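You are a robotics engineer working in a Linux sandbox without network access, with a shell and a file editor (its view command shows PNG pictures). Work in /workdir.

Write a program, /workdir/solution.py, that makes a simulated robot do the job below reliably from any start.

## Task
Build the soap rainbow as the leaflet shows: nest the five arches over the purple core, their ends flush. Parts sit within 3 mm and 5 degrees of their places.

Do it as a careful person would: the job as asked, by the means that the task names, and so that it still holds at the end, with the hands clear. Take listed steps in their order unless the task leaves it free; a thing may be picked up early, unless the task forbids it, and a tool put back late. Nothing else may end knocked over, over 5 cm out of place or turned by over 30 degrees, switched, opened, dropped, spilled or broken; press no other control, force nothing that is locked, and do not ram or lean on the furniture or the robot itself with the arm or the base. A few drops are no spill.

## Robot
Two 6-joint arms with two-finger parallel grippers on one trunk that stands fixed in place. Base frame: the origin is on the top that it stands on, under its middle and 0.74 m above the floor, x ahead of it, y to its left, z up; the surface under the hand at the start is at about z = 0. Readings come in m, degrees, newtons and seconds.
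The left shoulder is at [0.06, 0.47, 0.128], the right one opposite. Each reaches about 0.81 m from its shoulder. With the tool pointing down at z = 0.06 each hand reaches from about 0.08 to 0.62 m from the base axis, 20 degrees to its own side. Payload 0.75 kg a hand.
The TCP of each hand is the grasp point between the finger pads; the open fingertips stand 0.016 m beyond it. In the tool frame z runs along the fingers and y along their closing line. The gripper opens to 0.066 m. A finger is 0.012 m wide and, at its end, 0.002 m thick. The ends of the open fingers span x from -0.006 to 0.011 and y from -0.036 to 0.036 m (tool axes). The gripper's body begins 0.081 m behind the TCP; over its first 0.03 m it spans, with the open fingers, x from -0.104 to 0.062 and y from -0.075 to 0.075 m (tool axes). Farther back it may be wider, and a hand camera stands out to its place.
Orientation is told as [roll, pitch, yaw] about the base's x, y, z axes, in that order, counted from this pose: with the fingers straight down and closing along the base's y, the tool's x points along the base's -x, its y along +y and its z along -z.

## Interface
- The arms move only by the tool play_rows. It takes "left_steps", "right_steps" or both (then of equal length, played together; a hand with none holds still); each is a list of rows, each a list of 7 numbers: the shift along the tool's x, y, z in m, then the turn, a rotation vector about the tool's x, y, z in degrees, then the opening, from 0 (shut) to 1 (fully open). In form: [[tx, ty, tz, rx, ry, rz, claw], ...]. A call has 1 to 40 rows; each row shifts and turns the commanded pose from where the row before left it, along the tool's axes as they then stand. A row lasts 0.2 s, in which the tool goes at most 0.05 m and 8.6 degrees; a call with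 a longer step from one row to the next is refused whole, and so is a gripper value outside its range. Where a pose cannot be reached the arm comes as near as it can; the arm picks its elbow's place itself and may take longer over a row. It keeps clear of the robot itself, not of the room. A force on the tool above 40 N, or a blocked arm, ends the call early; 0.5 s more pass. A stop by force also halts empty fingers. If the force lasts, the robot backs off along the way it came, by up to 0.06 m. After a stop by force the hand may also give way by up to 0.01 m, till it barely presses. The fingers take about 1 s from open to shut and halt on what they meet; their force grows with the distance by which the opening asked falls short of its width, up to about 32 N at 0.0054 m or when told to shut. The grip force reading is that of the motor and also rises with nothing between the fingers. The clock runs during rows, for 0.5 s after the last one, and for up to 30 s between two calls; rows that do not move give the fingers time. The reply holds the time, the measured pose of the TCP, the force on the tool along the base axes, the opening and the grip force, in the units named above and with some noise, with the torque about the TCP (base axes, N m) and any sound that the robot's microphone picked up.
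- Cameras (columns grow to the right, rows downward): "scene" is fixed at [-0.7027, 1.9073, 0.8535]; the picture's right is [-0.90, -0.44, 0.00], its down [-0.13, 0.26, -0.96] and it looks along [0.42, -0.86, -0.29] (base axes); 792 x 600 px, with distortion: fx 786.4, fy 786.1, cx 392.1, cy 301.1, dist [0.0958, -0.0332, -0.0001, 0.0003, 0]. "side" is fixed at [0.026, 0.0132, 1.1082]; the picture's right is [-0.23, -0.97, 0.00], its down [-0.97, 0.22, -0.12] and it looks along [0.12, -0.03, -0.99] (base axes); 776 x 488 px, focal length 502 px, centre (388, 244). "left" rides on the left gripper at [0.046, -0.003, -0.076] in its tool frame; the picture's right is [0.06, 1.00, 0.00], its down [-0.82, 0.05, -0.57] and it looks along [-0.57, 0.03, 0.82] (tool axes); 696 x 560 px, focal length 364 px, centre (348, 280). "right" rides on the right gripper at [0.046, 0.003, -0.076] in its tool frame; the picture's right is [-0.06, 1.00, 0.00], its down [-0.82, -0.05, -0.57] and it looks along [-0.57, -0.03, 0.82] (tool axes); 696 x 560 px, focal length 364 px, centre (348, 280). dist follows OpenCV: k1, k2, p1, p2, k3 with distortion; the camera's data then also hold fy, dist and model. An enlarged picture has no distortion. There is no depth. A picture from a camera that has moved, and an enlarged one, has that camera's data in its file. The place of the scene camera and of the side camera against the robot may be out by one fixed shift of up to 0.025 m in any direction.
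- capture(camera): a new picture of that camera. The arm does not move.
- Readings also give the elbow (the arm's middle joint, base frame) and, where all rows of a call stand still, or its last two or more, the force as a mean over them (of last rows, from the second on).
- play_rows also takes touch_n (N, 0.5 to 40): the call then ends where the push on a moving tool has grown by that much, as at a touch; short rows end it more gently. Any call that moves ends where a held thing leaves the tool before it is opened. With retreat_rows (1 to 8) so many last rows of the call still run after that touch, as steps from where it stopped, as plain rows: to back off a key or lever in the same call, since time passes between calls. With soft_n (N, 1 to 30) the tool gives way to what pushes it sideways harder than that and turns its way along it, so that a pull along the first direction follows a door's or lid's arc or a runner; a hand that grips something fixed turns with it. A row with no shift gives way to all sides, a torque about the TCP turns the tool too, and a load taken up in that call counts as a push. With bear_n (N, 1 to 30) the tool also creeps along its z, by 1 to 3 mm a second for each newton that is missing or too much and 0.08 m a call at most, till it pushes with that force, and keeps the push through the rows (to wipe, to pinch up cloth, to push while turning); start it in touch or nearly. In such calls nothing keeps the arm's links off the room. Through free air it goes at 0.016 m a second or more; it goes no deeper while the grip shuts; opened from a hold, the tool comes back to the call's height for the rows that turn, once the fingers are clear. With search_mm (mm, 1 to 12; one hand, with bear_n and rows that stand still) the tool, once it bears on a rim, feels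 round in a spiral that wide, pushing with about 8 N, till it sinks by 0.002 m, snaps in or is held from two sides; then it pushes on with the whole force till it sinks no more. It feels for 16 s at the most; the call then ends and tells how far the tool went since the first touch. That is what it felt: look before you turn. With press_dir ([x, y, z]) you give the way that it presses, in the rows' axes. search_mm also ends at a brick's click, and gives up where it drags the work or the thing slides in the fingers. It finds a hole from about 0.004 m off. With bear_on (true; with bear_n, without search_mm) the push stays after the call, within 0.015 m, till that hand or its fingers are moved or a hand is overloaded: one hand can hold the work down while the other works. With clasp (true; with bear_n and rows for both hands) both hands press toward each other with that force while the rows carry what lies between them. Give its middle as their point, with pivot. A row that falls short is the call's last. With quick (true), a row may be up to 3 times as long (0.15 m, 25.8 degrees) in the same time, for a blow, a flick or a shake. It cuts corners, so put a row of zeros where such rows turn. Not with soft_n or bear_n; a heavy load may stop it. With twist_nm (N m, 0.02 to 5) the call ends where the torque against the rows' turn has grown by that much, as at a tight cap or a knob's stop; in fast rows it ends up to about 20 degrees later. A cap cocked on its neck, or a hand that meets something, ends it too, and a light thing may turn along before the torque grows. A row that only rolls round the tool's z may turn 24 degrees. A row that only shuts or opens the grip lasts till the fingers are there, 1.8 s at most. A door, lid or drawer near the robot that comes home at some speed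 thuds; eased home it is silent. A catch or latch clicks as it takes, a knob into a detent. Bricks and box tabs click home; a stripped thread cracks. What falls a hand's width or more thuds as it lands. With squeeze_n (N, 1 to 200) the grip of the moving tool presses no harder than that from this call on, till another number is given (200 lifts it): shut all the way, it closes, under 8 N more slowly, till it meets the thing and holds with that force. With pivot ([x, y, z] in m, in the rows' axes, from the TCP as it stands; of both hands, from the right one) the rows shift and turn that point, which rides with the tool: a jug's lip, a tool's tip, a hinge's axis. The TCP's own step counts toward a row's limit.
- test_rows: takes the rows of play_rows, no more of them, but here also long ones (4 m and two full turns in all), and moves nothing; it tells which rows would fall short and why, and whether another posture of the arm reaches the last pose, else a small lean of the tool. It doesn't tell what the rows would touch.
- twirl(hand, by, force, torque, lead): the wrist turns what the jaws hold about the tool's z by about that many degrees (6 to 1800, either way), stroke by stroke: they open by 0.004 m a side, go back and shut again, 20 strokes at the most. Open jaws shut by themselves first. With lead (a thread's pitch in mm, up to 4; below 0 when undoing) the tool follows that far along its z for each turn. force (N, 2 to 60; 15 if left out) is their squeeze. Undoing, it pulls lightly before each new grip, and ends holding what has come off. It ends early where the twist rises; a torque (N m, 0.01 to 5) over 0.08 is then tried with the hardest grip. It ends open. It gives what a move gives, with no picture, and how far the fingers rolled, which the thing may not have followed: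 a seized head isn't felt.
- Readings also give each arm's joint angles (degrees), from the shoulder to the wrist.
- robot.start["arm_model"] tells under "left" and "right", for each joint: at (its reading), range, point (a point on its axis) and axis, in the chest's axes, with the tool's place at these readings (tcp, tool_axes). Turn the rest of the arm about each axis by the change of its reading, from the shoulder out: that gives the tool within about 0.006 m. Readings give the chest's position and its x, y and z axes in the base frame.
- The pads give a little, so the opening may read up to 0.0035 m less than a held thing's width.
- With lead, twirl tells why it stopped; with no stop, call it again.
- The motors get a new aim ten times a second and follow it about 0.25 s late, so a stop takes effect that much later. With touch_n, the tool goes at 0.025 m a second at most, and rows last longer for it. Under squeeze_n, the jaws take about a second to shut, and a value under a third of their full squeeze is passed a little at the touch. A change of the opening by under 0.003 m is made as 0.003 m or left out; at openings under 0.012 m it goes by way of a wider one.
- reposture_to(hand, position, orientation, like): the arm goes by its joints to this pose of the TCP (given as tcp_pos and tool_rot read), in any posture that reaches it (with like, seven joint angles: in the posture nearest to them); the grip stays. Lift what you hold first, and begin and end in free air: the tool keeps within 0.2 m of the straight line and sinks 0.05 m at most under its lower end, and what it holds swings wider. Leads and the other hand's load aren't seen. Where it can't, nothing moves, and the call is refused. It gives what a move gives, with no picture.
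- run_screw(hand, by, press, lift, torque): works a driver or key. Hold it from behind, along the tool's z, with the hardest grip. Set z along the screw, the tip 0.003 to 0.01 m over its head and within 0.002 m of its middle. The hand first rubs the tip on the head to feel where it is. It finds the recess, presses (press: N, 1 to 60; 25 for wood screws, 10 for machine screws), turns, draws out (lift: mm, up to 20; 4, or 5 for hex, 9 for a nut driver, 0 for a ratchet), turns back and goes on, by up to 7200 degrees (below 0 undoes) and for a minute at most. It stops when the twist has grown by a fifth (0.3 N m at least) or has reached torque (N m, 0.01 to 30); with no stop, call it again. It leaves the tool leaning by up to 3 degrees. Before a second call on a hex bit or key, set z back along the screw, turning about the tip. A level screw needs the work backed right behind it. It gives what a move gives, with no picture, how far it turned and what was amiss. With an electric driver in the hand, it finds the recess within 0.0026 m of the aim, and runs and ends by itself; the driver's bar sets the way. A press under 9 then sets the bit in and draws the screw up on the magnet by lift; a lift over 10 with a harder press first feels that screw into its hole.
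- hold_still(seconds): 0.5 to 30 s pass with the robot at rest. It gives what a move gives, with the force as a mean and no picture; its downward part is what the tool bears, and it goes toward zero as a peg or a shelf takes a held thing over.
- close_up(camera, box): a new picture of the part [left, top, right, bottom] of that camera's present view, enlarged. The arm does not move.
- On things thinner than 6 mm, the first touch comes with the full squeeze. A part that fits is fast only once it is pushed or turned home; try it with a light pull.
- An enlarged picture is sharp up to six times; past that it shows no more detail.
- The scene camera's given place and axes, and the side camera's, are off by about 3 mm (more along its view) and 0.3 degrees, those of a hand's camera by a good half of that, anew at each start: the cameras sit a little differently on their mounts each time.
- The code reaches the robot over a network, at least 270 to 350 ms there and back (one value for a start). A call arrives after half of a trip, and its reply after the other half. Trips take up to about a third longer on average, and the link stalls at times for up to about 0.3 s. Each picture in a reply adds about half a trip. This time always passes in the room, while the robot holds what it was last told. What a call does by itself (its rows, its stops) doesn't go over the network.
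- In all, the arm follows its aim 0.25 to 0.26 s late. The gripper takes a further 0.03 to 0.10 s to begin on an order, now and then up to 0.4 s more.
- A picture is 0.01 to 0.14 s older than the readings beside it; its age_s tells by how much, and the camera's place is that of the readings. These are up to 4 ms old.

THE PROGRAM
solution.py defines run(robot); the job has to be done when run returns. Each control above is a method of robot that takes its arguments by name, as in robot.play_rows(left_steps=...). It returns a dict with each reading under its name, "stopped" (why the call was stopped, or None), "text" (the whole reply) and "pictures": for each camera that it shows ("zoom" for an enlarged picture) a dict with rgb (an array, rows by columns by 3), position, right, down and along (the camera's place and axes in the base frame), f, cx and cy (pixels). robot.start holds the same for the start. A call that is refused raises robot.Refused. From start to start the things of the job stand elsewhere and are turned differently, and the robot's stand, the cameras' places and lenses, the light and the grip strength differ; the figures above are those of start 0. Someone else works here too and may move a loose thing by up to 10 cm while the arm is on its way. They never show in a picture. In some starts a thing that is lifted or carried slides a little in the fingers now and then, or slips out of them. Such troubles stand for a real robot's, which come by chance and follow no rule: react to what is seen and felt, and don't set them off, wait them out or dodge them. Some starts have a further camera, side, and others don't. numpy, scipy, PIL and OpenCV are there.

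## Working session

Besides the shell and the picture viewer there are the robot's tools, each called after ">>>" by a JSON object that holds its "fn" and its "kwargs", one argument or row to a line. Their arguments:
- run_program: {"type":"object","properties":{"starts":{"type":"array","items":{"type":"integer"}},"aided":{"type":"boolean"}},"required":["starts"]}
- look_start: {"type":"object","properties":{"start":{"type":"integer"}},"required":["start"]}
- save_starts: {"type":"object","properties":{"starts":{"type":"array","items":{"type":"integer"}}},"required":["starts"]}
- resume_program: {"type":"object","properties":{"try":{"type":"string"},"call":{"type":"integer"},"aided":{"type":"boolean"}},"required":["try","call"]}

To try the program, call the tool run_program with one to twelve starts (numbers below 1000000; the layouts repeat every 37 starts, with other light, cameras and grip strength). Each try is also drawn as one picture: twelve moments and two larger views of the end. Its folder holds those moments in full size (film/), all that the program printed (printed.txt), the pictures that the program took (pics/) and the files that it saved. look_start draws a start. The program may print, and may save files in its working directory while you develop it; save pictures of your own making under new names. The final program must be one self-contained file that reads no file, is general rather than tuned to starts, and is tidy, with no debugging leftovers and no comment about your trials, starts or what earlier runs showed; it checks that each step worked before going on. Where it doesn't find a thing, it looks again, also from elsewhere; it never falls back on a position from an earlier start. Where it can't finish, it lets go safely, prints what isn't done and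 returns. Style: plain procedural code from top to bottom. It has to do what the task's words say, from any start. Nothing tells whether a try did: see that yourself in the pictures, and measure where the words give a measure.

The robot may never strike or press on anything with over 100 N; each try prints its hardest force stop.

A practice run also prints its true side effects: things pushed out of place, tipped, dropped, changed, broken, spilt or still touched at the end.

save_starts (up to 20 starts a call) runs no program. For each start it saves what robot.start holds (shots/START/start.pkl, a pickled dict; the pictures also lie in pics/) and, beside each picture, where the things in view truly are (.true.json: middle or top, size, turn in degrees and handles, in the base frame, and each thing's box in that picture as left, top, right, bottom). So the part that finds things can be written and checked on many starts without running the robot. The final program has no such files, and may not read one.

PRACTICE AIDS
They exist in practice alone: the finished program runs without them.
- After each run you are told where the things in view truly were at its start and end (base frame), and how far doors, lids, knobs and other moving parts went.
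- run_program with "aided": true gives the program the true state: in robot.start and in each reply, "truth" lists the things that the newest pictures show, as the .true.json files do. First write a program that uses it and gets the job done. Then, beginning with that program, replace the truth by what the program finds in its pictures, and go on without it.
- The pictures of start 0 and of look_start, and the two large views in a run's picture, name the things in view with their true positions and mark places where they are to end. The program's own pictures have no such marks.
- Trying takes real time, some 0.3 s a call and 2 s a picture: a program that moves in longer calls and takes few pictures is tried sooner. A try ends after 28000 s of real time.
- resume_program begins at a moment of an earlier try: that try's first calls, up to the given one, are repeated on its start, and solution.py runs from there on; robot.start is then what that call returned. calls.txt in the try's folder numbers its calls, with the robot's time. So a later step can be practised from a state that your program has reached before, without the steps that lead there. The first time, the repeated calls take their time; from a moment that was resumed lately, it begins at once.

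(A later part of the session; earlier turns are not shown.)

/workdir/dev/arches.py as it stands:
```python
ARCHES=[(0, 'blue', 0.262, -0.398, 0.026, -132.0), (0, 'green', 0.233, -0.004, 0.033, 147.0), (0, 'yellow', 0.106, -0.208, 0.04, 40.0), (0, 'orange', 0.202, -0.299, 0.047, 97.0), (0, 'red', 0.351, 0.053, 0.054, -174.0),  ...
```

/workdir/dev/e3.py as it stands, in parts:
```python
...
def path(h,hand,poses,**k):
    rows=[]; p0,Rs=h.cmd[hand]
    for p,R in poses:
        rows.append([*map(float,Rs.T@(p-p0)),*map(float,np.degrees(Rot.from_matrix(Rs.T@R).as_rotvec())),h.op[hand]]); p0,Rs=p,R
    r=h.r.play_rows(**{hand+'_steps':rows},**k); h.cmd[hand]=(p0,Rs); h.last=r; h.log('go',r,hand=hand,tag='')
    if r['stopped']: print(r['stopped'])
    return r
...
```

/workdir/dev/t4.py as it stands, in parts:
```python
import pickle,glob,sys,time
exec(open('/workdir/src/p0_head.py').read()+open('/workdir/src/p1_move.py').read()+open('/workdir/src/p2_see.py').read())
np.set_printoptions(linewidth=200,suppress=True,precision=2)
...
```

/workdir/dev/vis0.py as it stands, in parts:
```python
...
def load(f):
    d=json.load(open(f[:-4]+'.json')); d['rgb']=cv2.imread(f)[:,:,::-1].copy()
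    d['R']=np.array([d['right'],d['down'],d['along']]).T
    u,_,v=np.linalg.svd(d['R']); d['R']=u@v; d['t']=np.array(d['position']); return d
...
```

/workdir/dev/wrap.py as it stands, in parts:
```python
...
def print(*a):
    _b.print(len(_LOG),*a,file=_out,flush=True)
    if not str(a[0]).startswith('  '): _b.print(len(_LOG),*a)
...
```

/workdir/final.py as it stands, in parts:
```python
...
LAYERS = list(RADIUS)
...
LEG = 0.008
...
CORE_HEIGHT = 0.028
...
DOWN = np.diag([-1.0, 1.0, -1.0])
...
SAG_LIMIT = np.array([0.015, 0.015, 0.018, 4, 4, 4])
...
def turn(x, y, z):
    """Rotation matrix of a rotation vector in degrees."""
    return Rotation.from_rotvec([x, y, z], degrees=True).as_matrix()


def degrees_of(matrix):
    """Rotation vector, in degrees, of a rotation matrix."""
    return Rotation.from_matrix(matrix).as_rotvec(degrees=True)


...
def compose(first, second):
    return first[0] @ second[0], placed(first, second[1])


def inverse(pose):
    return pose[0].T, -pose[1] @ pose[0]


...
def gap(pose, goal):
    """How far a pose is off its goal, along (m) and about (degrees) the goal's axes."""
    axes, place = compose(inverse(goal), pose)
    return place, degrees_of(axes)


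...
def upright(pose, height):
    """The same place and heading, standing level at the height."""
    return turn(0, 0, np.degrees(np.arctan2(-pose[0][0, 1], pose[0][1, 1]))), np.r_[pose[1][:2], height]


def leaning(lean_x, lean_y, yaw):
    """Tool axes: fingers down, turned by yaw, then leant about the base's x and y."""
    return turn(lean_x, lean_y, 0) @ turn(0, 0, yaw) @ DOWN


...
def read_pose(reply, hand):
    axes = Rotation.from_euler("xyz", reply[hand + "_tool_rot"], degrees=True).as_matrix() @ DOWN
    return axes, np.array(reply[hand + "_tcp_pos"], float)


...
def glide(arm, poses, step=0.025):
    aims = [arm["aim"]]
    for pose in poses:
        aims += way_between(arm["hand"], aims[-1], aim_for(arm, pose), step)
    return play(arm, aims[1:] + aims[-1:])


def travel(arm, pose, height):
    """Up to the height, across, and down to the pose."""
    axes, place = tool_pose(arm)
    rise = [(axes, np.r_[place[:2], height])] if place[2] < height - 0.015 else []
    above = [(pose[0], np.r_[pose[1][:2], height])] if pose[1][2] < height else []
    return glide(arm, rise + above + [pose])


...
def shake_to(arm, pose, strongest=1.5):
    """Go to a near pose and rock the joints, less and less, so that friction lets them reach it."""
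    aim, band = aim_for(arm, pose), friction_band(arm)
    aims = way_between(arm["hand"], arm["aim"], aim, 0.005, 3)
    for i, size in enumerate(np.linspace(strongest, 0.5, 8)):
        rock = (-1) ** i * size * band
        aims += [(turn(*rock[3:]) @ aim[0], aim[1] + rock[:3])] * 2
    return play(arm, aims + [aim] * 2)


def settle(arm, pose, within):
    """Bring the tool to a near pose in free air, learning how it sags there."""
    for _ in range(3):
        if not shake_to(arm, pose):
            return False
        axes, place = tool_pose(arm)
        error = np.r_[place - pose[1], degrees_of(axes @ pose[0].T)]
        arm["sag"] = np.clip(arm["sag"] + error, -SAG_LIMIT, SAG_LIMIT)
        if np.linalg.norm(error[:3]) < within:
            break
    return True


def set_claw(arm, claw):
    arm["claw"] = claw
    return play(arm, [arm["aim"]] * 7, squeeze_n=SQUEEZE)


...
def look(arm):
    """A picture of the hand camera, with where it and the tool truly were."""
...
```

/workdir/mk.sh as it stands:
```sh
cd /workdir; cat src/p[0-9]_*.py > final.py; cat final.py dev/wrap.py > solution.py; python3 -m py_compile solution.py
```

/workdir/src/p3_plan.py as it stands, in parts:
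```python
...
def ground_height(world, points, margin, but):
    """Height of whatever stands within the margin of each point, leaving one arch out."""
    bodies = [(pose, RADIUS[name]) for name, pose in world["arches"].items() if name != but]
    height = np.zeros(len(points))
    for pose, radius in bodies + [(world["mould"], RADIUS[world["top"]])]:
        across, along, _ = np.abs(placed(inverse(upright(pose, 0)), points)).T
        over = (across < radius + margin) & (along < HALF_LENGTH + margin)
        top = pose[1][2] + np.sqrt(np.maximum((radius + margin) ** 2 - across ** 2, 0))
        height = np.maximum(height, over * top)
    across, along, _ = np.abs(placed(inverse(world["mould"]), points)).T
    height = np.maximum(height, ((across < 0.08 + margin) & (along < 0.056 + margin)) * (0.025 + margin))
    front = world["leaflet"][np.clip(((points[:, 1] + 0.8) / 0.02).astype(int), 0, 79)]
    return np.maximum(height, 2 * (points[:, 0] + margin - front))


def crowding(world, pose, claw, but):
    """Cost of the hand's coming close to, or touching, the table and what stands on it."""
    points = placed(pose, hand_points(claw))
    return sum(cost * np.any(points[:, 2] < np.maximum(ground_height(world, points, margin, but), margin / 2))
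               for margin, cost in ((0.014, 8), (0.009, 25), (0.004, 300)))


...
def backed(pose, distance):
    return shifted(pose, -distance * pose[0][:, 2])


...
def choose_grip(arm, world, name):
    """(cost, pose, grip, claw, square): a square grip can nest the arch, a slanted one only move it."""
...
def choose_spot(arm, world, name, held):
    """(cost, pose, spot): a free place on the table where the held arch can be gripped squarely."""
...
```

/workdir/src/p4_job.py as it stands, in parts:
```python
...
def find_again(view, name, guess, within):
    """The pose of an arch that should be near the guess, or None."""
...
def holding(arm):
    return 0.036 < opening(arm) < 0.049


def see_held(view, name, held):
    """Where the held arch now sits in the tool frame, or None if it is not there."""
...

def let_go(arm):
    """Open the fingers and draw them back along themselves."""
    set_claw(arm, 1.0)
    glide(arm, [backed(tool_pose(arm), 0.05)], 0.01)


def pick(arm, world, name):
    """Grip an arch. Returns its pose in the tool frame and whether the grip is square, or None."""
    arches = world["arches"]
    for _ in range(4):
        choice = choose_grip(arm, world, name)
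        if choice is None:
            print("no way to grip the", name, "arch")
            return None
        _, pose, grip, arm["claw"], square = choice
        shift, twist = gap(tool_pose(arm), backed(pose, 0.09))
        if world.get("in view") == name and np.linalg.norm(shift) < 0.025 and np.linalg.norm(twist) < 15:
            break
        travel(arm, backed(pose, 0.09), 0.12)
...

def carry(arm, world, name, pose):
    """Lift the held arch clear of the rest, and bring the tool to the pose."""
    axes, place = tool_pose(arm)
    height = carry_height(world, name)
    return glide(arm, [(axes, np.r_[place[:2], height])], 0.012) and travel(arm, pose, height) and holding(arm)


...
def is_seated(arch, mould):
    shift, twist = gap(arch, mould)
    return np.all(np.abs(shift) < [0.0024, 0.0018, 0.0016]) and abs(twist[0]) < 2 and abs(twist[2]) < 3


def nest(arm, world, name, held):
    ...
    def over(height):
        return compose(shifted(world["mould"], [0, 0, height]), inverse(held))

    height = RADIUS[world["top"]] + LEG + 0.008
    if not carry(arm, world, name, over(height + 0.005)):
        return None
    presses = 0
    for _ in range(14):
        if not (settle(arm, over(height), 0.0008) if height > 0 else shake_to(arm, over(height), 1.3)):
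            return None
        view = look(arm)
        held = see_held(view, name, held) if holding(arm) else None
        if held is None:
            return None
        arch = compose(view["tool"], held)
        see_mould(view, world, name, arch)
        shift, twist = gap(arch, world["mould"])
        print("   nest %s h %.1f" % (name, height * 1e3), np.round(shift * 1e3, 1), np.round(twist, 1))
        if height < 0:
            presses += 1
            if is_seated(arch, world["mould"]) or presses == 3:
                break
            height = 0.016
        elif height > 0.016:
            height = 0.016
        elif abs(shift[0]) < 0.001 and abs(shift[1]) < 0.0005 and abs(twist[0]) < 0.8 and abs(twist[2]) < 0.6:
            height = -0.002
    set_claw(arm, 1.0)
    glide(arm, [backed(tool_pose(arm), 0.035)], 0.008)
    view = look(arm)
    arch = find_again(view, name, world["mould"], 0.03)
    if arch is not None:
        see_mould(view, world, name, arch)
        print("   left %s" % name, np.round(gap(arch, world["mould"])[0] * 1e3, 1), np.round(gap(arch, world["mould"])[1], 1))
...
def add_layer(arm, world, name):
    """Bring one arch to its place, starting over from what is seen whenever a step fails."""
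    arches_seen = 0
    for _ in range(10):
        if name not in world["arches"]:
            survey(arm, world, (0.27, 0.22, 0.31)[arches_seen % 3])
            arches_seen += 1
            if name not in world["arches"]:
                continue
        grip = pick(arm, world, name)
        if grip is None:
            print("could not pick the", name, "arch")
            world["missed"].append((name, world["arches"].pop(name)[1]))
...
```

View /workdir/v/s.png

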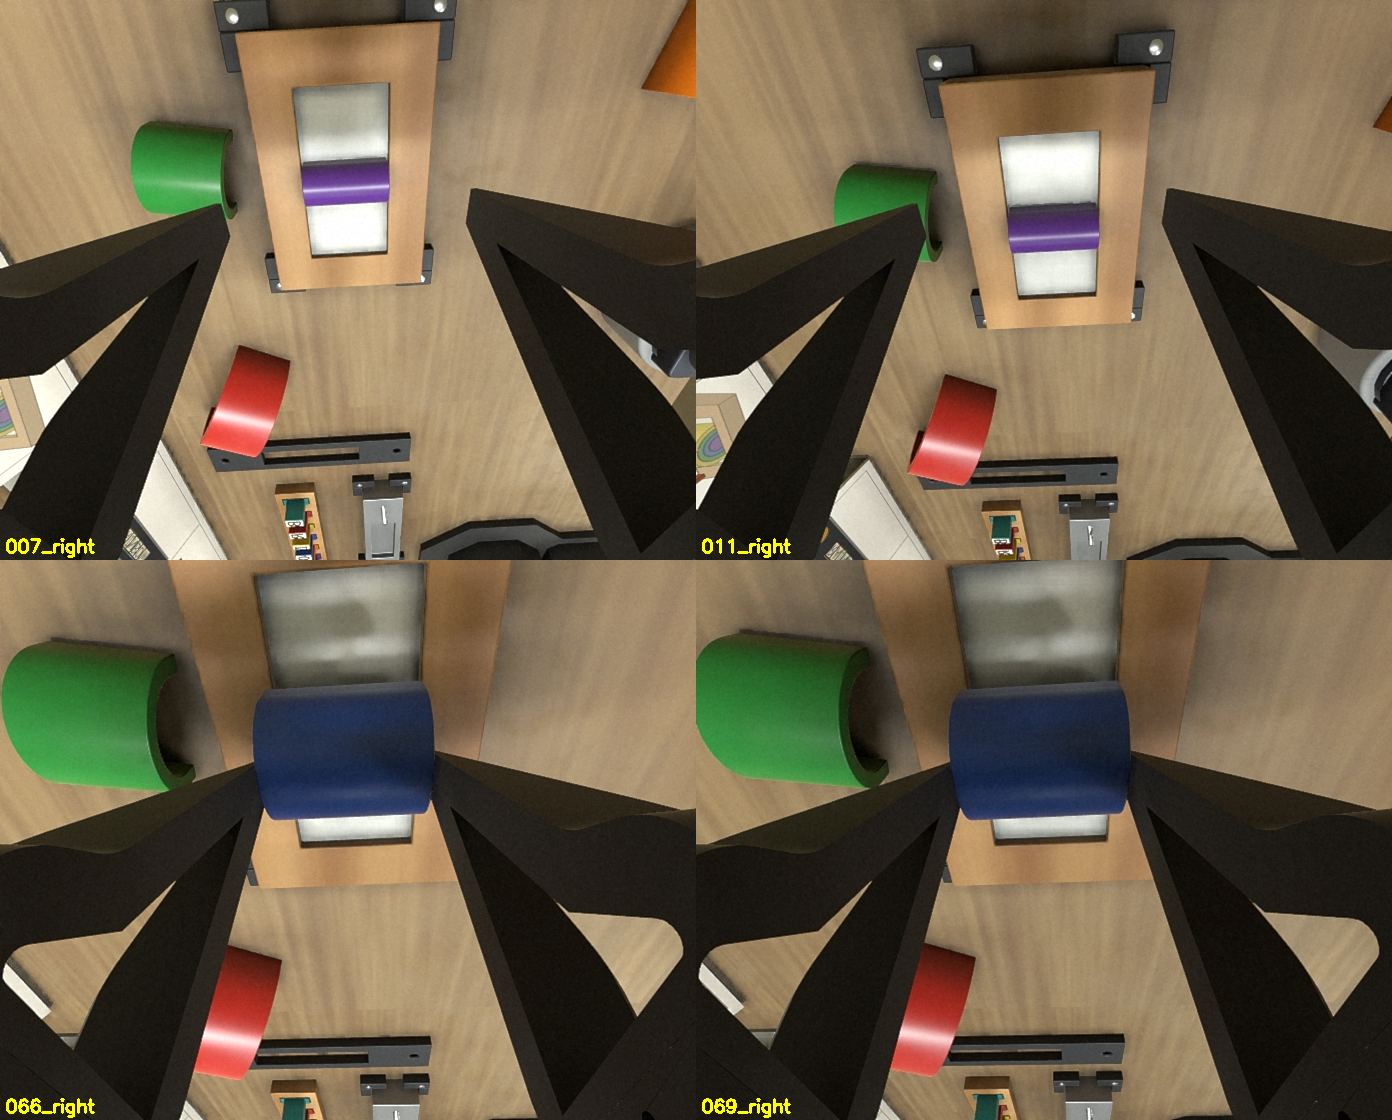

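```bash
cd /workdir && cat > dev/settle.py <<'E'
import pickle,sys,numpy as np
sys.path.insert(0,'.')
from final import *
np.set_printoptions(precision=1,suppress=True,linewidth=200)
s,L=pickle.load(open(sys.argv[1]+'/log.pkl','rb'))
aim=read_pose(s,'right'); prev=None
for i,d in enumerate(L):
    if d['call']!='play_rows' or 'right_steps' not in d['kw']: continue
    rows=d['kw']['right_steps']
    for r in rows: aim=compose(aim,(turn(*r[3:6]),np.array(r[:3])))
    p=read_pose(d,'right')
    if d['stopped']: aim=p
    if int(sys.argv[2])<=i+1<=int(sys.argv[3]):
        amp=max(np.linalg.norm(r[:3]) for r in rows)
        print(i+1,len(rows),'aim',aim[1]*1e3,'err',(p[1]-aim[1])*1e3,degrees_of(p[0]@aim[0].T),'amp %.1f'%(amp*1e3),d['right_wrist_force'])
E
python3 dev/settle.py runs/011_start1 30 63; python3 dev/settle.py runs/011_start5 69 86;  python3 dev/settle.py runs/011_start5 148 168
```

```text
30 7 aim [ 166.4 -228.1   62.9] err [ 5.2 -0.6  0.8] [-0.4 -0.7 -0.2] amp 10.4 [2.1, 0.5, 4.6]
31 19 aim [ 166.5 -228.1   58.9] err [ 3.9 -2.6 -2.6] [-0.7 -0.8 -0. ] amp 9.9 [1.6, 1.6, -0.8]
32 20 aim [ 162.6 -225.4   61.5] err [ 2.6 -2.5 -3. ] [-0.8 -0.7  0.1] amp 9.8 [-1.3, 1.0, -0.9]
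34 23 aim [ 162.5 -224.6   38.4] err [ 2.8 -2.2 -3.2] [-0.6 -0.7  0.2] amp 9.9 [-0.3, 2.6, -0.3]
36 7 aim [ 162.5 -224.6   38.4] err [ 2.8 -2.8 -3.4] [-0.8 -0.7  0.2] amp 0.0 [-0.8, 0.7, 1.6]
38 8 aim [ 162.5 -225.2  117.2] err [ 2.7 -5.4 -8.1] [-1.8 -0.5 -0.3] amp 11.3 [0.3, -1.3, -5.7]
39 17 aim [237.9 -91.3  89.6] err [ 2.  -0.1 -1.3] [-0.4 -0.8 -0.3] amp 13.8 [0.1, 1.3, 3.3]
40 20 aim [237.9 -91.3  84.6] err [ 3.6 -2.  -8.5] [-1.5 -0.6  0. ] amp 14.1 [1.8, 3.5, -2.1]
41 20 aim [237.1 -91.5  89.9] err [ 2.8 -1.4 -6.8] [-1.2 -0.7 -0. ] amp 14.1 [2.3, 6.1, 0.6]
42 19 aim [237.9 -92.1  88.1] err [ 3.9 -2.1 -7.7] [-1.3 -0.6  0.1] amp 14.0 [2.1, 4.8, -0.5]
44 20 aim [236.3 -92.   78.9] err [ 3.2 -1.5 -7.7] [-1.2 -0.4  0.1] amp 14.0 [2.0, 7.4, -0.2]
45 19 aim [237.  -92.6  78.9] err [ 4.1 -2.1 -6.7] [-1.2 -0.6  0.1] amp 14.0 [3.0, 5.0, -0.1]
46 19 aim [236.1 -92.   77.9] err [ 3.3 -2.6 -6.8] [-1.3 -0.7  0.2] amp 13.9 [1.4, 4.0, -0.2]
48 19 aim [236.6 -91.7  78.4] err [ 2.5 -4.3 -7.6] [-1.5 -0.4  0. ] amp 13.9 [-0.5, -1.8, -1.3]
49 19 aim [237.4 -90.   79.3] err [ 3.  -2.4 -7.7] [-1.3 -0.5 -0. ] amp 13.9 [3.1, 5.3, 0.0]
50 19 aim [236.9 -91.9  79.3] err [ 3.4 -3.7 -6.5] [-1.4 -0.4 -0. ] amp 14.0 [-0.8, 0.3, -0.8]
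52 19 aim [236.5 -90.6  78.2] err [ 3.4 -3.7 -6. ] [-1.4 -0.4  0.3] amp 13.9 [-1.2, -3.0, -2.5]
54 19 aim [236.6 -90.2  77.5] err [ 3.1 -4.2 -7.7] [-1.6 -0.5  0.2] amp 13.9 [-1.1, -1.3, -3.3]
55 19 aim [237.  -89.6  79.3] err [ 3.  -3.7 -7.9] [-1.5 -0.6 -0. ] amp 13.9 [0.7, 3.3, -1.6]
57 19 aim [236.9 -90.1  79.4] err [ 2.2 -3.1 -7.1] [-1.6 -0.3 -0.1] amp 13.9 [-0.5, -2.2, -1.8]
58 19 aim [237.8 -90.6  78.5] err [ 3.4 -2.7 -6.6] [-1.3 -0.4 -0.1] amp 13.9 [-1.9, -3.9, -1.5]
59 19 aim [236.6 -91.1  78.1] err [ 3.8 -3.5 -7.3] [-1.5 -0.6 -0. ] amp 13.9 [0.4, -0.7, -1.9]
61 22 aim [236.2 -91.3  61. ] err [ 2.6 -2.1 -5.3] [-1.1 -0.4  0.1] amp 12.1 [-0.2, 2.8, 2.7]
63 7 aim [236.2 -91.3  61. ] err [ 3.2 -1.4 -5.6] [-0.9 -0.6  0.2] amp 0.0 [0.4, 1.5, 0.0]
69 7 aim [378.2 -66.1  74.7] err [-0.3  1.5 -8.6] [-0.8  0.5 -0. ] amp 10.2 [11.5, 15.6, -0.7]
70 19 aim [378.2 -66.1  70.7] err [ 1.8  0.5 -3. ] [-0.3 -0.  -0.1] amp 16.8 [1.0, 2.0, -0.4]
72 23 aim [377.4 -66.9  46.8] err [ 1.6 -0.7 -4.1] [-0.4  0.   0.1] amp 16.8 [8.4, 9.2, -0.3]
73 19 aim [377.5 -65.8  48. ] err [ 1.9 -1.  -5.8] [-0.5  0.   0.1] amp 16.8 [7.9, 8.9, -0.5]
74 19 aim [377.3 -65.5  49.6] err [ 0.7 -0.9 -3.2] [-0.5  0.2  0.1] amp 16.8 [-0.2, 0.0, -2.0]
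76 19 aim [378.5 -65.9  47.1] err [ 1.3 -2.1 -4. ] [-0.9  0.2 -0.2] amp 16.8 [-1.2, -1.3, -1.6]
77 19 aim [377.8 -64.7  47.8] err [-1.1 -2.4 -6. ] [-1.1  0.5 -0. ] amp 16.8 [-6.1, -6.3, -3.6]
78 19 aim [380.3 -64.4  49.9] err [ 1.6 -0.8 -2.9] [-0.3 -0.1 -0.2] amp 16.8 [6.2, 6.9, 0.5]
80 19 aim [377.5 -66.2  46.8] err [-0.4 -1.4 -4.2] [-0.7  0.3  0. ] amp 16.9 [1.5, 2.7, -1.0]
81 19 aim [379.6 -65.7  48.1] err [ 0.4 -1.5 -5.5] [-0.7  0.2 -0.1] amp 16.8 [3.5, 5.1, -0.7]
82 19 aim [378.7 -65.6  49.3] err [ 1.1 -0.9 -3.5] [-0.6  0.1 -0.2] amp 16.8 [4.3, 6.4, 0.3]
84 19 aim [377.8 -66.1  47.4] err [ 1.7 -1.5 -3.8] [-0.6  0.2 -0.2] amp 16.8 [2.9, 4.2, 0.0]
86 7 aim [377.8 -66.1  47.4] err [ 1.2 -0.8 -3.6] [-0.5  0.3 -0.2] amp 0.0 [1.4, 2.0, 1.9]
148 16 aim [237.6 -97.  120. ] err [ 3.5 -1.4 -1.1] [-0.7 -0.1 -0.8] amp 11.1 [4.5, 8.3, 1.0]
149 20 aim [237.6 -97.  115. ] err [ 0.1 -2.5 -1.6] [-0.5 -0.2  0.2] amp 14.0 [0.5, 1.3, -1.0]
150 19 aim [237.7 -96.2 113.5] err [ 1.4 -1.7 -1.2] [-0.4 -0.1 -0. ] amp 13.9 [2.6, 4.7, -0.5]
151 19 aim [236.5 -97.1 113. ] err [ 1.  -1.7 -1.3] [-0.4  0.1 -0. ] amp 13.9 [1.5, 1.8, 0.8]
153 24 aim [236.8 -98.   87.9] err [ 1.3 -3.6 -1.9] [-0.5 -0.1  0.1] amp 13.9 [-1.9, -3.4, -2.1]
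154 19 aim [236.5 -96.2  88.5] err [ 2.1 -3.2 -2. ] [-0.6 -0.2  0.1] amp 13.8 [-1.8, -3.2, -1.8]
155 19 aim [235.7 -96.6  88.6] err [ 2.3 -3.7 -1.2] [-0.7 -0.1 -0. ] amp 13.9 [0.2, -3.8, -2.1]
157 19 aim [236.1 -96.   88.6] err [ 0.6 -2.5 -2.3] [-0.5 -0.1  0.1] amp 13.8 [0.3, -1.2, -2.9]
158 19 aim [237.9 -97.3  89.8] err [ 1.2 -1.2 -1.5] [-0.3 -0.2  0.1] amp 13.8 [2.4, 3.8, -0.9]
159 19 aim [237.2 -98.5  89. ] err [ 1.3 -3.6 -2. ] [-0.7 -0.1  0. ] amp 13.9 [-1.3, -4.3, -2.9]
161 19 aim [237.1 -96.5  89.4] err [ 2.6 -3.7 -1.2] [-0.7 -0.1  0. ] amp 13.8 [-2.0, -3.4, -0.8]
162 19 aim [235.8 -96.3  88.7] err [ 1.4 -3.9 -1.6] [-0.7 -0.2  0.1] amp 13.8 [1.2, 1.8, -0.7]
163 19 aim [236.9 -96.1  89. ] err [ 1.2 -3.4 -3.1] [-0.8  0.   0.2] amp 13.8 [-1.4, -1.8, -2.0]
165 19 aim [237.1 -96.5  90.6] err [ 0.9 -3.6 -3. ] [-0.9  0.2 -0.1] amp 13.8 [-0.7, -0.8, -2.3]
167 19 aim [237.6 -96.6  90.3] err [ 1.5 -3.1 -1.6] [-0.7 -0.2 -0.1] amp 13.8 [-0.9, -2.2, -1.2]
168 19 aim [237.  -97.1  88.9] err [ 1.8 -3.1 -2.6] [-0.5 -0.1  0.1] amp 13.8 [0.9, 1.4, -1.7]
```

```bash
cd /workdir && cp -r src src_v1 && python3 - <<'E'
import re
def sub(f,a,b):
    s=open(f).read(); assert s.count(a)==1,(f,a,s.count(a)); open(f,'w').write(s.replace(a,b))
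sub('src/p1_move.py','np.linspace(strongest, 0.5, 8)','np.linspace(strongest, 0.5, 12)')
sub('src/p1_move.py','''        arm["sag"] = np.clip(arm["sag"] + error, -SAG_LIMIT, SAG_LIMIT)
        if np.linalg.norm(error[:3]) < within:
            break''','''        close = np.linalg.norm(error[:3]) < within
        arm["sag"] = np.clip(arm["sag"] + error * (0.5 if close else 0.9), -SAG_LIMIT, SAG_LIMIT)
        if close:
            break''')
sub('src/p3_plan.py','''    height = np.maximum(height, ((across < 0.08 + margin) & (along < 0.056 + margin)) * (0.025 + margin))
''','''    for width, length, top in ((0.07, 0.046, 0.0245), (0.086, 0.058, 0.014)):
        height = np.maximum(height, ((across < width + margin) & (along < length + margin)) * (top + margin))
''')
sub('src/p3_plan.py','((0.014, 8), (0.009, 25), (0.004, 300))','((0.012, 4), (0.008, 10), (0.004, 40), (0.001, 300))')
s=open('src/p4_job.py').read()
a=s.index('def pick('); b=s.index('def carry(')
s=s[:a]+'''def approach(arm, world, name):
    """Choose a grip and bring the open hand before it. Returns the choice and the arch as seen there."""
    for _ in range(4):
        choice = choose_grip(arm, world, name)
        if choice is None:
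            break
        arm["claw"] = choice[3]
        travel(arm, backed(choice[1], 0.09), 0.12)
        arch = find_again(look(arm), name, world["arches"][name], 0.12)
        if arch is None:
            break
        shift, twist = gap(arch, world["arches"][name])
        if np.linalg.norm(shift) < 0.02 and np.linalg.norm(twist) < 10:
            return choice, arch
        world["arches"][name] = upright(arch, LEG)
    return None, None


def pick(arm, world, name):
    """Grip an arch. Returns its pose in the tool frame and whether the grip is square, or None."""
    choice, arch = approach(arm, world, name)
    if choice is None:
        return None
    _, _, grip, _, square = choice
    glide(arm, [backed(compose(arch, grip), 0.03)], 0.012)
    for distance in (0.025, 0, 0, 0, 0):
        if not settle(arm, backed(compose(arch, grip), distance), 0.002):
            break
        view = look(arm)
        arch = find_again(view, name, arch, 0.012)
        if arch is None:
            break
        shift, twist = gap(view["tool"], compose(arch, grip))
        if np.all(np.abs(shift) < [0.0025, 0.0025, 0.0012]) and np.all(np.abs(twist) < [2, 3, 2]):
            set_claw(arm, 0.0)
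            view = look(arm)
            held = see_held(view, name, compose(inverse(view["tool"]), arch)) if holding(arm) else None
            if held is None:
                break
            return held, square
    let_go(arm)
    return None


'''+s[b:]
s=s.replace('settle(arm, over(height), 0.0008)','settle(arm, over(height), 0.0015)')
s=s.replace('abs(shift[0]) < 0.001 and abs(shift[1]) < 0.0005 and abs(twist[0]) < 0.8 and abs(twist[2]) < 0.6','abs(shift[0]) < 0.002 and abs(shift[1]) < 0.0008 and abs(twist[0]) < 1 and abs(twist[2]) < 0.8')
s=s.replace('''    for _ in range(10):
        if name not in world["arches"]:''','''    for _ in range(4):
        if name not in world["arches"]:''')
s=s.replace('''            let_go(arm)
            del world["arches"][name]
        elif is_seated''','''            let_go(arm)
            del world["arches"][name]
            arch = find_again(look(arm), name, world["mould"], 0.03)
            if arch is not None and is_seated(arch, world["mould"]):
                world["top"] = name
                return True
        elif is_seated''')
open('src/p4_job.py','w').write(s)
E
sh mk.sh; cat > dev/plan_all.py <<'E'
import sys,json,numpy as np
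sys.path.insert(0,'.'); sys.path.insert(0,'dev')
import final as F
from final import *
from arches import ARCHES
F.robot_agrees=lambda arm,poses:True
F.tool_pose=lambda arm:arm['pose']
def things(s):
    out={}
    for c in('scene','side','right','left'):
        try: d=json.load(open(f'shots/{s}/pics/000_{c}.true.json'))
        except: continue
        for t in (d if isinstance(d,list) else d.get('truth',d.get('things'))): out[t['name']]=t
    return out
for s in range(37):
    T=things(s); m=T['rainbow mould']['centre']; lf=[t for n,t in T.items() if 'leaflet' in n and 'stamp' not in n][0]['centre']
    world={'mould':(turn(0,0,90),np.array([m[0],m[1],CORE_HEIGHT])),'top':'purple','leaflet':np.full(80,lf[0]-.0965),
           'arches':{n:(turn(0,0,yaw),np.array([x,y,LEG])) for k,n,x,y,h,yaw in ARCHES if k==s}}
    arm={'pose':(leaning(0,0,90),np.array([.24,-.1,.1]))}; line=[]
    for n in LAYERS[1:]:
        c=choose_grip(arm,world,n)
        if c is None: line.append(f'{n} NONE {world["arches"][n][1][:2]}')
        elif not c[4]:
            g=degrees_of(c[2][0]@DOWN) if (c[2][0]@DOWN)[0,0]>0 else degrees_of(turn(0,0,180)@c[2][0]@DOWN)
            arm['pose']=c[1]; sp=choose_spot(arm,world,n,inverse(c[2]))
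            line.append(f'{n} c{c[0]:.0f} r{g[0]:.0f} p{g[1]:.0f} '+('spot%.0f'%sp[0] if sp else 'NOSPOT'))
        elif c[0]>10: line.append(f'{n} sq{c[0]:.0f}')
        del world['arches'][n]; world['top']=n
    print(s,'; '.join(line),flush=True)
E
time python3 dev/plan_all.py
```

```text
Traceback (most recent call last):
  File "/workdir/dev/plan_all.py", line 16, in <module>
    T=things(s); m=T['rainbow mould']['centre']; lf=[t for n,t in T.items() if 'leaflet' in n and 'stamp' not in n][0]['centre']
                                                    ~~~~~~~~~~~~~~~~~~~~~~~~~~~~~~~~~~~~~~~~~~~~~~~~~~~~~~~~~~~~~~~^^^
IndexError: list index out of range

real	0m0.384s
user	0m0.534s
sys	0m0.040s
```

```bash
cd /workdir && python3 - <<'E'
import json
for s in (0,1):
  d=json.load(open(f'shots/{s}/pics/000_side.true.json')); print(d.keys())
  for k,v in d.items():
    if isinstance(v,list):
        print([ (t['name'],t.get('centre')) for t in v if 'soap arch' not in t['name'] and 'block' not in t['name']])
E
```

```text
dict_keys(['time_s', 'things'])
[('stamp leaflet', [0.529, 0.31, 0.133]), ('letter rack', [0.315, 0.31, 0.006]), ('soap stamp body', [0.217, 0.31, 0.02]), ('rainbow mould', [0.24, -0.15, 0.02])]
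dict_keys(['time_s', 'things'])
[('stamp leaflet', [0.529, 0.36, 0.133]), ('letter rack', [0.315, 0.36, 0.006]), ('soap stamp body', [0.217, 0.36, 0.02]), ('clamp frame', [0.29, 0.188, 0.004])]
```

```bash
cd /workdir && sed -i "s/T=things(s); m=.*/T=things(s); m=T['rainbow mould']['centre'] if 'rainbow mould' in T else [T['soap stamp body']['centre'][0]+.023,T['soap stamp body']['centre'][1]-.46]; lf=[m[0]+.31]/" dev/plan_all.py && time python3 dev/plan_all.py
```

```text
0 yellow c35 r0 p14 spot7; red c66 r4 p-35 spot6
1 green sq10; orange c56 r-0 p-35 spot5; red c50 r-0 p-28 spot6
2 green c37 r4 p7 spot3; yellow c71 r20 p-0 spot9
3 green c69 r8 p28 spot10
4 green c47 r8 p-7 spot7; yellow c70 r20 p-0 spot5; red c82 r-24 p0 spot9
5 yellow c49 r0 p-28 spot3; red c35 r-0 p-14 spot8
6 blue sq12; yellow c38 r4 p-7 spot6; red c42 r0 p-21 spot4
7 blue c69 r4 p-35 spot7; green NONE [0.105 0.12 ]; red c42 r0 p21 spot5
8 green c98 r24 p-7 spot21; red c41 r0 p21 spot7
9 blue c43 r0 p21 spot5; green c34 r-0 p-14 spot2; yellow c34 r0 p14 spot7; red c71 r20 p0 spot11
10 green c37 r4 p-7 spot10; red c48 r0 p-28 spot9
11 green c61 r-16 p0 spot3; red c60 r-16 p0 spot10
12 blue c144 r20 p-14 NOSPOT; green c51 r-4 p-21 spot3; red c58 r12 p7 spot6
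13 blue c44 r0 p21 spot7; green c47 r-8 p7 spot5; orange c43 r-0 p-21 spot11
14 green c41 r0 p-21 spot9
15 green c49 r8 p7 spot9; red c43 r0 p-21 spot7
16 blue c35 r-0 p-14 spot5; green c75 r-16 p-14 spot8; red c61 r-8 p21 spot9
17 green c59 r4 p28 spot8; red c48 r0 p-28 spot9
18 
19 blue c73 r8 p-28 spot10; green c55 r12 p-0 spot7; red c48 r-0 p-28 spot5
20 blue c125 r19 p-35 spot60; green c61 r-4 p28 spot7; yellow c36 r0 p-14 spot3; red c61 r16 p0 spot10
21 yellow c80 r24 p-0 spot9; red c91 r-28 p0 spot9
22 green c48 r8 p7 spot7
23 orange c42 r0 p21 spot6
24 red c73 r4 p42 spot6
25 green c62 r-0 p-42 spot5; yellow c54 r8 p-14 spot7; red c48 r-0 p-28 spot6
26 blue c93 r-16 p21 spot22; green c64 r0 p-42 spot4
27 blue c42 r-0 p-21 spot4; green c62 r-8 p-21 spot8; red c71 r-20 p0 spot5
28 green c42 r0 p-21 spot8; yellow c41 r0 p-21 spot5; red c71 r12 p-21 spot8
29 yellow c30 r4 p-0 spot4; red c41 r-0 p-21 spot10
30 green c35 r0 p14 spot3
31 blue c66 r-8 p-21 spot2; green c48 r-0 p-28 spot3; orange c34 r0 p-14 spot3
32 blue c153 r20 p-21 NOSPOT; yellow c72 r-12 p21 spot4; red c41 r8 p-0 spot8
33 green c61 r8 p-21 spot10; yellow c81 r24 p0 spot8; orange c49 r0 p-28 spot5
34 green c84 r-16 p21 spot9
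35 yellow c35 r-0 p-14 spot5; red c38 r4 p-7 spot4
36 blue sq11; green c42 r0 p21 spot8; yellow c48 r0 p-28 spot3; red c70 r20 p-0 spot8
real	1m54.028s
user	1m54.112s
sys	0m0.060s
```

>>> {"fn": "run_program", "kwargs": {
  "starts": [2,4,9,21,26,16],
  "aided": true
}}

```text
start 2: the program ran to its end; ended at 377 s after 167 calls; force stops 0; side effects: none; picture: runs/012_start2/film.png
truly, at the start (base frame, m): blue soap arch middle [0.374, -0.357, 0.013], turned -141.0 degrees; green soap arch middle [0.113, -0.316, 0.017], turned -78.0 degrees; yellow soap arch middle [0.091, -0.11, 0.02], turned -113.0 degrees; orange soap arch middle [0.251, -0.405, 0.024], turned -160.0 degrees; red soap arch middle [0.27, -0.006, 0.027], turned 145.0 degrees; green letter block middle [0.315, 0.35, 0.021], turned -90.0 degrees; purple letter block middle [0.315, 0.32, 0.021], turned -90.0 degrees; stamp leaflet middle [0.529, 0.26, 0.133], turned -90.0 degrees; orange letter block middle [0.315, 0.29, 0.021], turned -90.0 degrees; blue letter block middle [0.315, 0.26, 0.021], turned -90.0 degrees; letter rack middle [0.315, 0.26, 0.006], turned -90.0 degrees; yellow letter block middle [0.315, 0.23, 0.021], turned -90.0 degrees; rainbow mould middle [0.24, -0.2, 0.02], turned -90.0 degrees; red letter block middle [0.315, 0.2, 0.021], turned -90.0 degrees; soap stamp body middle [0.217, 0.26, 0.02], turned -90.0 degrees; rainbow leaflet middle [0.566, -0.194, 0.133], turned -79.0 degrees
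truly, at the end (base frame, m): blue soap arch middle [0.239, -0.2, 0.033], turned -90.0 degrees; green soap arch middle [0.24, -0.2, 0.037], turned -90.0 degrees; yellow soap arch middle [0.211, -0.342, 0.023], turned -72.0 degrees; orange soap arch middle [0.251, -0.405, 0.024], turned -160.0 degrees; red soap arch middle [0.27, -0.006, 0.027], turned 145.0 degrees; rainbow mould middle [0.24, -0.2, 0.02], turned -90.0 degrees; green letter block middle [0.315, 0.35, 0.021], turned -90.0 degrees; purple letter block middle [0.315, 0.32, 0.021], turned -90.0 degrees; stamp leaflet middle [0.529, 0.26, 0.133], turned -90.0 degrees; orange letter block middle [0.315, 0.29, 0.021], turned -90.0 degrees; blue letter block middle [0.315, 0.26, 0.021], turned -90.0 degrees; letter rack middle [0.315, 0.26, 0.006], turned -90.0 degrees; rainbow leaflet middle [0.566, -0.194, 0.133], turned -79.0 degrees; yellow letter block middle [0.315, 0.23, 0.021], turned -90.0 degrees; red letter block middle [0.315, 0.2, 0.021], turned -90.0 degrees; soap stamp body middle [0.217, 0.26, 0.02], turned -90.0 degrees
43 move cut short: stopped in row 24 (right hand): the held thing left the tool; the commanded pose is now the measured one
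43 lost the blue arch
76 move cut short: stopped in row 5 (right hand): the held thing left the tool; the commanded pose is now the measured one
76 lost the green arch
132 move cut short: stopped in row 7 (right hand): the held thing left the tool; the commanded pose is now the measured one
138 could not pick the yellow arch
166 Not done: yellow, orange, red not nested.

start 4: the program ran to its end; ended at 444 s after 184 calls; force stops 0; side effects: none; picture: runs/012_start4/film.png
truly, at the start (base frame, m): blue soap arch middle [0.357, -0.22, 0.013], turned -175.0 degrees; green soap arch middle [0.184, 0.059, 0.017], turned -118.0 degrees; yellow soap arch middle [0.088, -0.133, 0.02], turned -94.0 degrees; orange soap arch middle [0.283, -0.328, 0.024], turned -79.0 degrees; red soap arch middle [0.291, 0.088, 0.027], turned 176.0 degrees; rainbow mould middle [0.24, -0.1, 0.02], turned -90.0 degrees; clamp frame middle [0.29, 0.188, 0.004], turned 0.0 degrees; rainbow leaflet middle [0.561, -0.097, 0.133], turned -87.0 degrees; teal letter block middle [0.315, 0.27, 0.021], turned -90.0 degrees; red letter block middle [0.315, 0.3, 0.021], turned -90.0 degrees; yellow letter block middle [0.315, 0.33, 0.021], turned -90.0 degrees; blue letter block middle [0.315, 0.36, 0.021], turned -90.0 degrees; letter rack middle [0.315, 0.36, 0.006], turned -90.0 degrees; soap stamp body middle [0.217, 0.36, 0.02], turned -90.0 degrees; orange letter block middle [0.315, 0.39, 0.021], turned -90.0 degrees
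truly, at the end (base frame, m): blue soap arch middle [0.24, -0.101, 0.033], turned -90.0 degrees; green soap arch middle [0.24, -0.101, 0.037], turned -90.0 degrees; yellow soap arch middle [0.145, -0.239, 0.023], turned -103.0 degrees; orange soap arch middle [0.283, -0.328, 0.024], turned -79.0 degrees; red soap arch middle [0.291, 0.088, 0.027], turned 176.0 degrees; orange letter block middle [0.315, 0.39, 0.021], turned -90.0 degrees; blue letter block middle [0.315, 0.36, 0.021], turned -90.0 degrees; yellow letter block middle [0.315, 0.33, 0.021], turned -90.0 degrees; soap stamp body middle [0.217, 0.36, 0.02], turned -90.0 degrees; letter rack middle [0.315, 0.36, 0.006], turned -90.0 degrees; red letter block middle [0.315, 0.3, 0.021], turned -90.0 degrees; teal letter block middle [0.315, 0.27, 0.021], turned -90.0 degrees; stamp leaflet middle [0.529, 0.36, 0.133], turned -90.0 degrees; rainbow mould middle [0.239, -0.101, 0.02], turned -90.0 degrees; clamp frame middle [0.29, 0.188, 0.004], turned 0.0 degrees; rainbow leaflet middle [0.561, -0.097, 0.133], turned -87.0 degrees
107 could not pick the yellow arch
134 move cut short: stopped in row 3 (right hand): the held thing left the tool; the commanded pose is now the measured one
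134 lost the yellow arch
164 move cut short: stopped in row 6 (right hand): the held thing left the tool; the commanded pose is now the measured one
164 lost the yellow arch
183 could not pick the yellow arch
183 Not done: yellow, orange, red not nested.

start 9: the program ran to its end; ended at 800 s after 269 calls; force stops 0; side effects: none; picture: runs/012_start9/film.png
truly, at the start (base frame, m): blue soap arch middle [0.075, -0.118, 0.013], turned -18.0 degrees; green soap arch middle [0.379, -0.004, 0.017], turned -171.0 degrees; yellow soap arch middle [0.124, -0.029, 0.02], turned 163.0 degrees; orange soap arch middle [0.348, -0.177, 0.024], turned -73.0 degrees; red soap arch middle [0.163, 0.1, 0.027], turned 22.0 degrees; rainbow mould middle [0.24, -0.1, 0.02], turned -90.0 degrees; clamp frame middle [0.29, 0.188, 0.004], turned 0.0 degrees; rainbow leaflet middle [0.526, -0.148, 0.133], turned -92.0 degrees; teal letter block middle [0.315, 0.27, 0.021], turned -90.0 degrees; letter rack middle [0.315, 0.36, 0.006], turned -90.0 degrees; stamp leaflet middle [0.529, 0.36, 0.133], turned -90.0 degrees; soap stamp body middle [0.217, 0.36, 0.02], turned -90.0 degrees
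truly, at the end (base frame, m): blue soap arch middle [0.24, -0.101, 0.033], turned -90.0 degrees; green soap arch middle [0.24, -0.1, 0.037], turned 90.0 degrees; yellow soap arch middle [0.239, -0.101, 0.04], turned -90.0 degrees; orange soap arch middle [0.24, -0.101, 0.044], turned -90.0 degrees; red soap arch middle [0.239, -0.102, 0.047], turned 90.0 degrees; soap stamp body middle [0.217, 0.36, 0.02], turned -90.0 degrees; letter rack middle [0.315, 0.36, 0.006], turned -90.0 degrees; teal letter block middle [0.315, 0.27, 0.021], turned -90.0 degrees; stamp leaflet middle [0.529, 0.36, 0.133], turned -90.0 degrees; rainbow mould middle [0.24, -0.101, 0.02], turned -90.0 degrees; rainbow leaflet middle [0.526, -0.148, 0.133], turned -92.0 degrees; clamp frame middle [0.29, 0.188, 0.004], turned 0.0 degrees
35 could not pick the blue arch
268 The rainbow is built.

start 21: the program ran to its end; ended at 733 s after 275 calls; force stops 0; side effects: none; picture: runs/012_start21/film.png
truly, at the start (base frame, m): blue soap arch middle [0.176, -0.268, 0.013], turned -46.0 degrees; green soap arch middle [0.211, 0.035, 0.017], turned 148.0 degrees; yellow soap arch middle [0.108, 0.027, 0.02], turned -90.0 degrees; orange soap arch middle [0.304, -0.267, 0.024], turned -98.0 degrees; red soap arch middle [0.337, 0.083, 0.027], turned 160.0 degrees; rainbow mould middle [0.24, -0.1, 0.02], turned -90.0 degrees; clamp frame middle [0.29, 0.188, 0.004], turned 0.0 degrees; teal letter block middle [0.315, 0.27, 0.021], turned -90.0 degrees; rainbow leaflet middle [0.572, -0.128, 0.133], turned -100.0 degrees; red letter block middle [0.315, 0.3, 0.021], turned -90.0 degrees; yellow letter block middle [0.315, 0.33, 0.021], turned -90.0 degrees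; blue letter block middle [0.315, 0.36, 0.021], turned -90.0 degrees; letter rack middle [0.315, 0.36, 0.006], turned -90.0 degrees; soap stamp body middle [0.217, 0.36, 0.02], turned -90.0 degrees; orange letter block middle [0.315, 0.39, 0.021], turned -90.0 degrees; stamp leaflet middle [0.529, 0.36, 0.133], turned -90.0 degrees
truly, at the end (base frame, m): blue soap arch middle [0.24, -0.1, 0.033], turned -90.0 degrees; green soap arch middle [0.24, -0.1, 0.037], turned 90.0 degrees; yellow soap arch middle [0.24, -0.1, 0.04], turned -90.0 degrees; orange soap arch middle [0.241, -0.1, 0.044], turned -90.0 degrees; red soap arch middle [0.339, 0.088, 0.023], turned 157.0 degrees; purple letter block middle [0.315, 0.42, 0.021], turned -90.0 degrees; green letter block middle [0.315, 0.45, 0.021], turned -90.0 degrees; orange letter block middle [0.315, 0.39, 0.021], turned -90.0 degrees; blue letter block middle [0.315, 0.36, 0.021], turned -90.0 degrees; yellow letter block middle [0.315, 0.33, 0.021], turned -90.0 degrees; soap stamp body middle [0.217, 0.36, 0.02], turned -90.0 degrees; letter rack middle [0.315, 0.36, 0.006], turned -90.0 degrees; red letter block middle [0.315, 0.3, 0.021], turned -90.0 degrees; teal letter block middle [0.315, 0.27, 0.021], turned -90.0 degrees; stamp leaflet middle [0.529, 0.36, 0.133], turned -90.0 degrees; rainbow mould middle [0.24, -0.101, 0.02], turned -90.0 degrees
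35 could not pick the blue arch
221 move cut short: stopped in row 4 (right hand): the held thing left the tool; the commanded pose is now the measured one
221 lost the red arch
240 could not pick the red arch
257 could not pick the red arch
274 could not pick the red arch
274 Not done: red not nested.

start 26: the program ran to its end; ended at 137 s after 141 calls; force stops 0; side effects: none; picture: runs/012_start26/film.png
truly, at the start (base frame, m): blue soap arch middle [0.027, -0.32, 0.013], turned -22.0 degrees; green soap arch middle [0.083, -0.076, 0.017], turned 118.0 degrees; yellow soap arch middle [0.196, -0.335, 0.02], turned 167.0 degrees; orange soap arch middle [0.272, -0.357, 0.024], turned 94.0 degrees; red soap arch middle [0.323, -0.189, 0.027], turned 113.0 degrees; clamp frame middle [0.24, 0.088, 0.004], turned 0.0 degrees; teal letter block middle [0.265, 0.17, 0.021], turned -90.0 degrees; red letter block middle [0.265, 0.2, 0.021], turned -90.0 degrees; rainbow leaflet middle [0.485, -0.229, 0.133], turned -88.0 degrees; rainbow mould middle [0.19, -0.2, 0.02], turned -90.0 degrees; yellow letter block middle [0.265, 0.23, 0.021], turned -90.0 degrees; blue letter block middle [0.265, 0.26, 0.021], turned -90.0 degrees; letter rack middle [0.265, 0.26, 0.006], turned -90.0 degrees; stamp leaflet middle [0.479, 0.26, 0.133], turned -90.0 degrees; orange letter block middle [0.265, 0.29, 0.021], turned -90.0 degrees; soap stamp body middle [0.167, 0.26, 0.02], turned -90.0 degrees
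truly, at the end (base frame, m): blue soap arch middle [0.027, -0.32, 0.013], turned -22.0 degrees; green soap arch middle [0.083, -0.076, 0.017], turned 118.0 degrees; yellow soap arch middle [0.196, -0.335, 0.02], turned 167.0 degrees; orange soap arch middle [0.272, -0.357, 0.024], turned 94.0 degrees; red soap arch middle [0.323, -0.189, 0.027], turned 113.0 degrees; purple letter block middle [0.265, 0.32, 0.021], turned -90.0 degrees; orange letter block middle [0.265, 0.29, 0.021], turned -90.0 degrees; rainbow leaflet middle [0.485, -0.229, 0.133], turned -88.0 degrees; rainbow mould middle [0.19, -0.2, 0.02], turned -90.0 degrees; blue letter block middle [0.265, 0.26, 0.021], turned -90.0 degrees; letter rack middle [0.265, 0.26, 0.006], turned -90.0 degrees; yellow letter block middle [0.265, 0.23, 0.021], turned -90.0 degrees; stamp leaflet middle [0.479, 0.26, 0.133], turned -90.0 degrees; soap stamp body middle [0.167, 0.26, 0.02], turned -90.0 degrees; red letter block middle [0.265, 0.2, 0.021], turned -90.0 degrees; teal letter block middle [0.265, 0.17, 0.021], turned -90.0 degrees
44 could not pick the blue arch
76 could not pick the blue arch
108 could not pick the blue arch
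140 could not pick the blue arch
140 Not done: blue, green, yellow, orange, red not nested.

start 16: the program ran to its end; ended at 375 s after 151 calls; force stops 0; side effects: none; picture: runs/012_start16/film.png
truly, at the start (base frame, m): blue soap arch middle [0.113, -0.101, 0.013], turned -23.0 degrees; green soap arch middle [0.132, 0.062, 0.017], turned -141.0 degrees; yellow soap arch middle [0.333, -0.266, 0.02], turned 38.0 degrees; orange soap arch middle [0.275, -0.405, 0.024], turned 21.0 degrees; red soap arch middle [0.316, 0.053, 0.027], turned -174.0 degrees; green letter block middle [0.315, 0.45, 0.021], turned -90.0 degrees; purple letter block middle [0.315, 0.42, 0.021], turned -90.0 degrees; stamp leaflet middle [0.529, 0.36, 0.133], turned -90.0 degrees; orange letter block middle [0.315, 0.39, 0.021], turned -90.0 degrees; blue letter block middle [0.315, 0.36, 0.021], turned -90.0 degrees; letter rack middle [0.315, 0.36, 0.006], turned -90.0 degrees; yellow letter block middle [0.315, 0.33, 0.021], turned -90.0 degrees; red letter block middle [0.315, 0.3, 0.021], turned -90.0 degrees; teal letter block middle [0.315, 0.27, 0.021], turned -90.0 degrees; soap stamp body middle [0.217, 0.36, 0.02], turned -90.0 degrees; clamp frame middle [0.29, 0.188, 0.004], turned 0.0 degrees
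truly, at the end (base frame, m): blue soap arch middle [0.24, -0.101, 0.033], turned 90.0 degrees; green soap arch middle [0.156, -0.241, 0.023], turned -121.0 degrees; yellow soap arch middle [0.333, -0.266, 0.02], turned 38.0 degrees; orange soap arch middle [0.275, -0.405, 0.024], turned 21.0 degrees; red soap arch middle [0.316, 0.053, 0.027], turned -174.0 degrees; green letter block middle [0.315, 0.45, 0.021], turned -90.0 degrees; purple letter block middle [0.315, 0.42, 0.021], turned -90.0 degrees; stamp leaflet middle [0.529, 0.36, 0.133], turned -90.0 degrees; orange letter block middle [0.315, 0.39, 0.021], turned -90.0 degrees; blue letter block middle [0.315, 0.36, 0.021], turned -90.0 degrees; letter rack middle [0.315, 0.36, 0.006], turned -90.0 degrees; yellow letter block middle [0.315, 0.33, 0.021], turned -90.0 degrees; red letter block middle [0.315, 0.3, 0.021], turned -90.0 degrees; teal letter block middle [0.315, 0.27, 0.021], turned -90.0 degrees; soap stamp body middle [0.217, 0.36, 0.02], turned -90.0 degrees; rainbow mould middle [0.239, -0.101, 0.02], turned -90.0 degrees
110 move cut short: stopped in row 24 (right hand): the held thing left the tool; the commanded pose is now the measured one
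116 could not pick the green arch
133 could not pick the green arch
149 move cut short: stopped in row 5 (right hand): the arm was blocked (upper arm on something outside); the commanded pose is now the measured one
150 could not pick the green arch
150 Not done: green, yellow, orange, red not nested.
```

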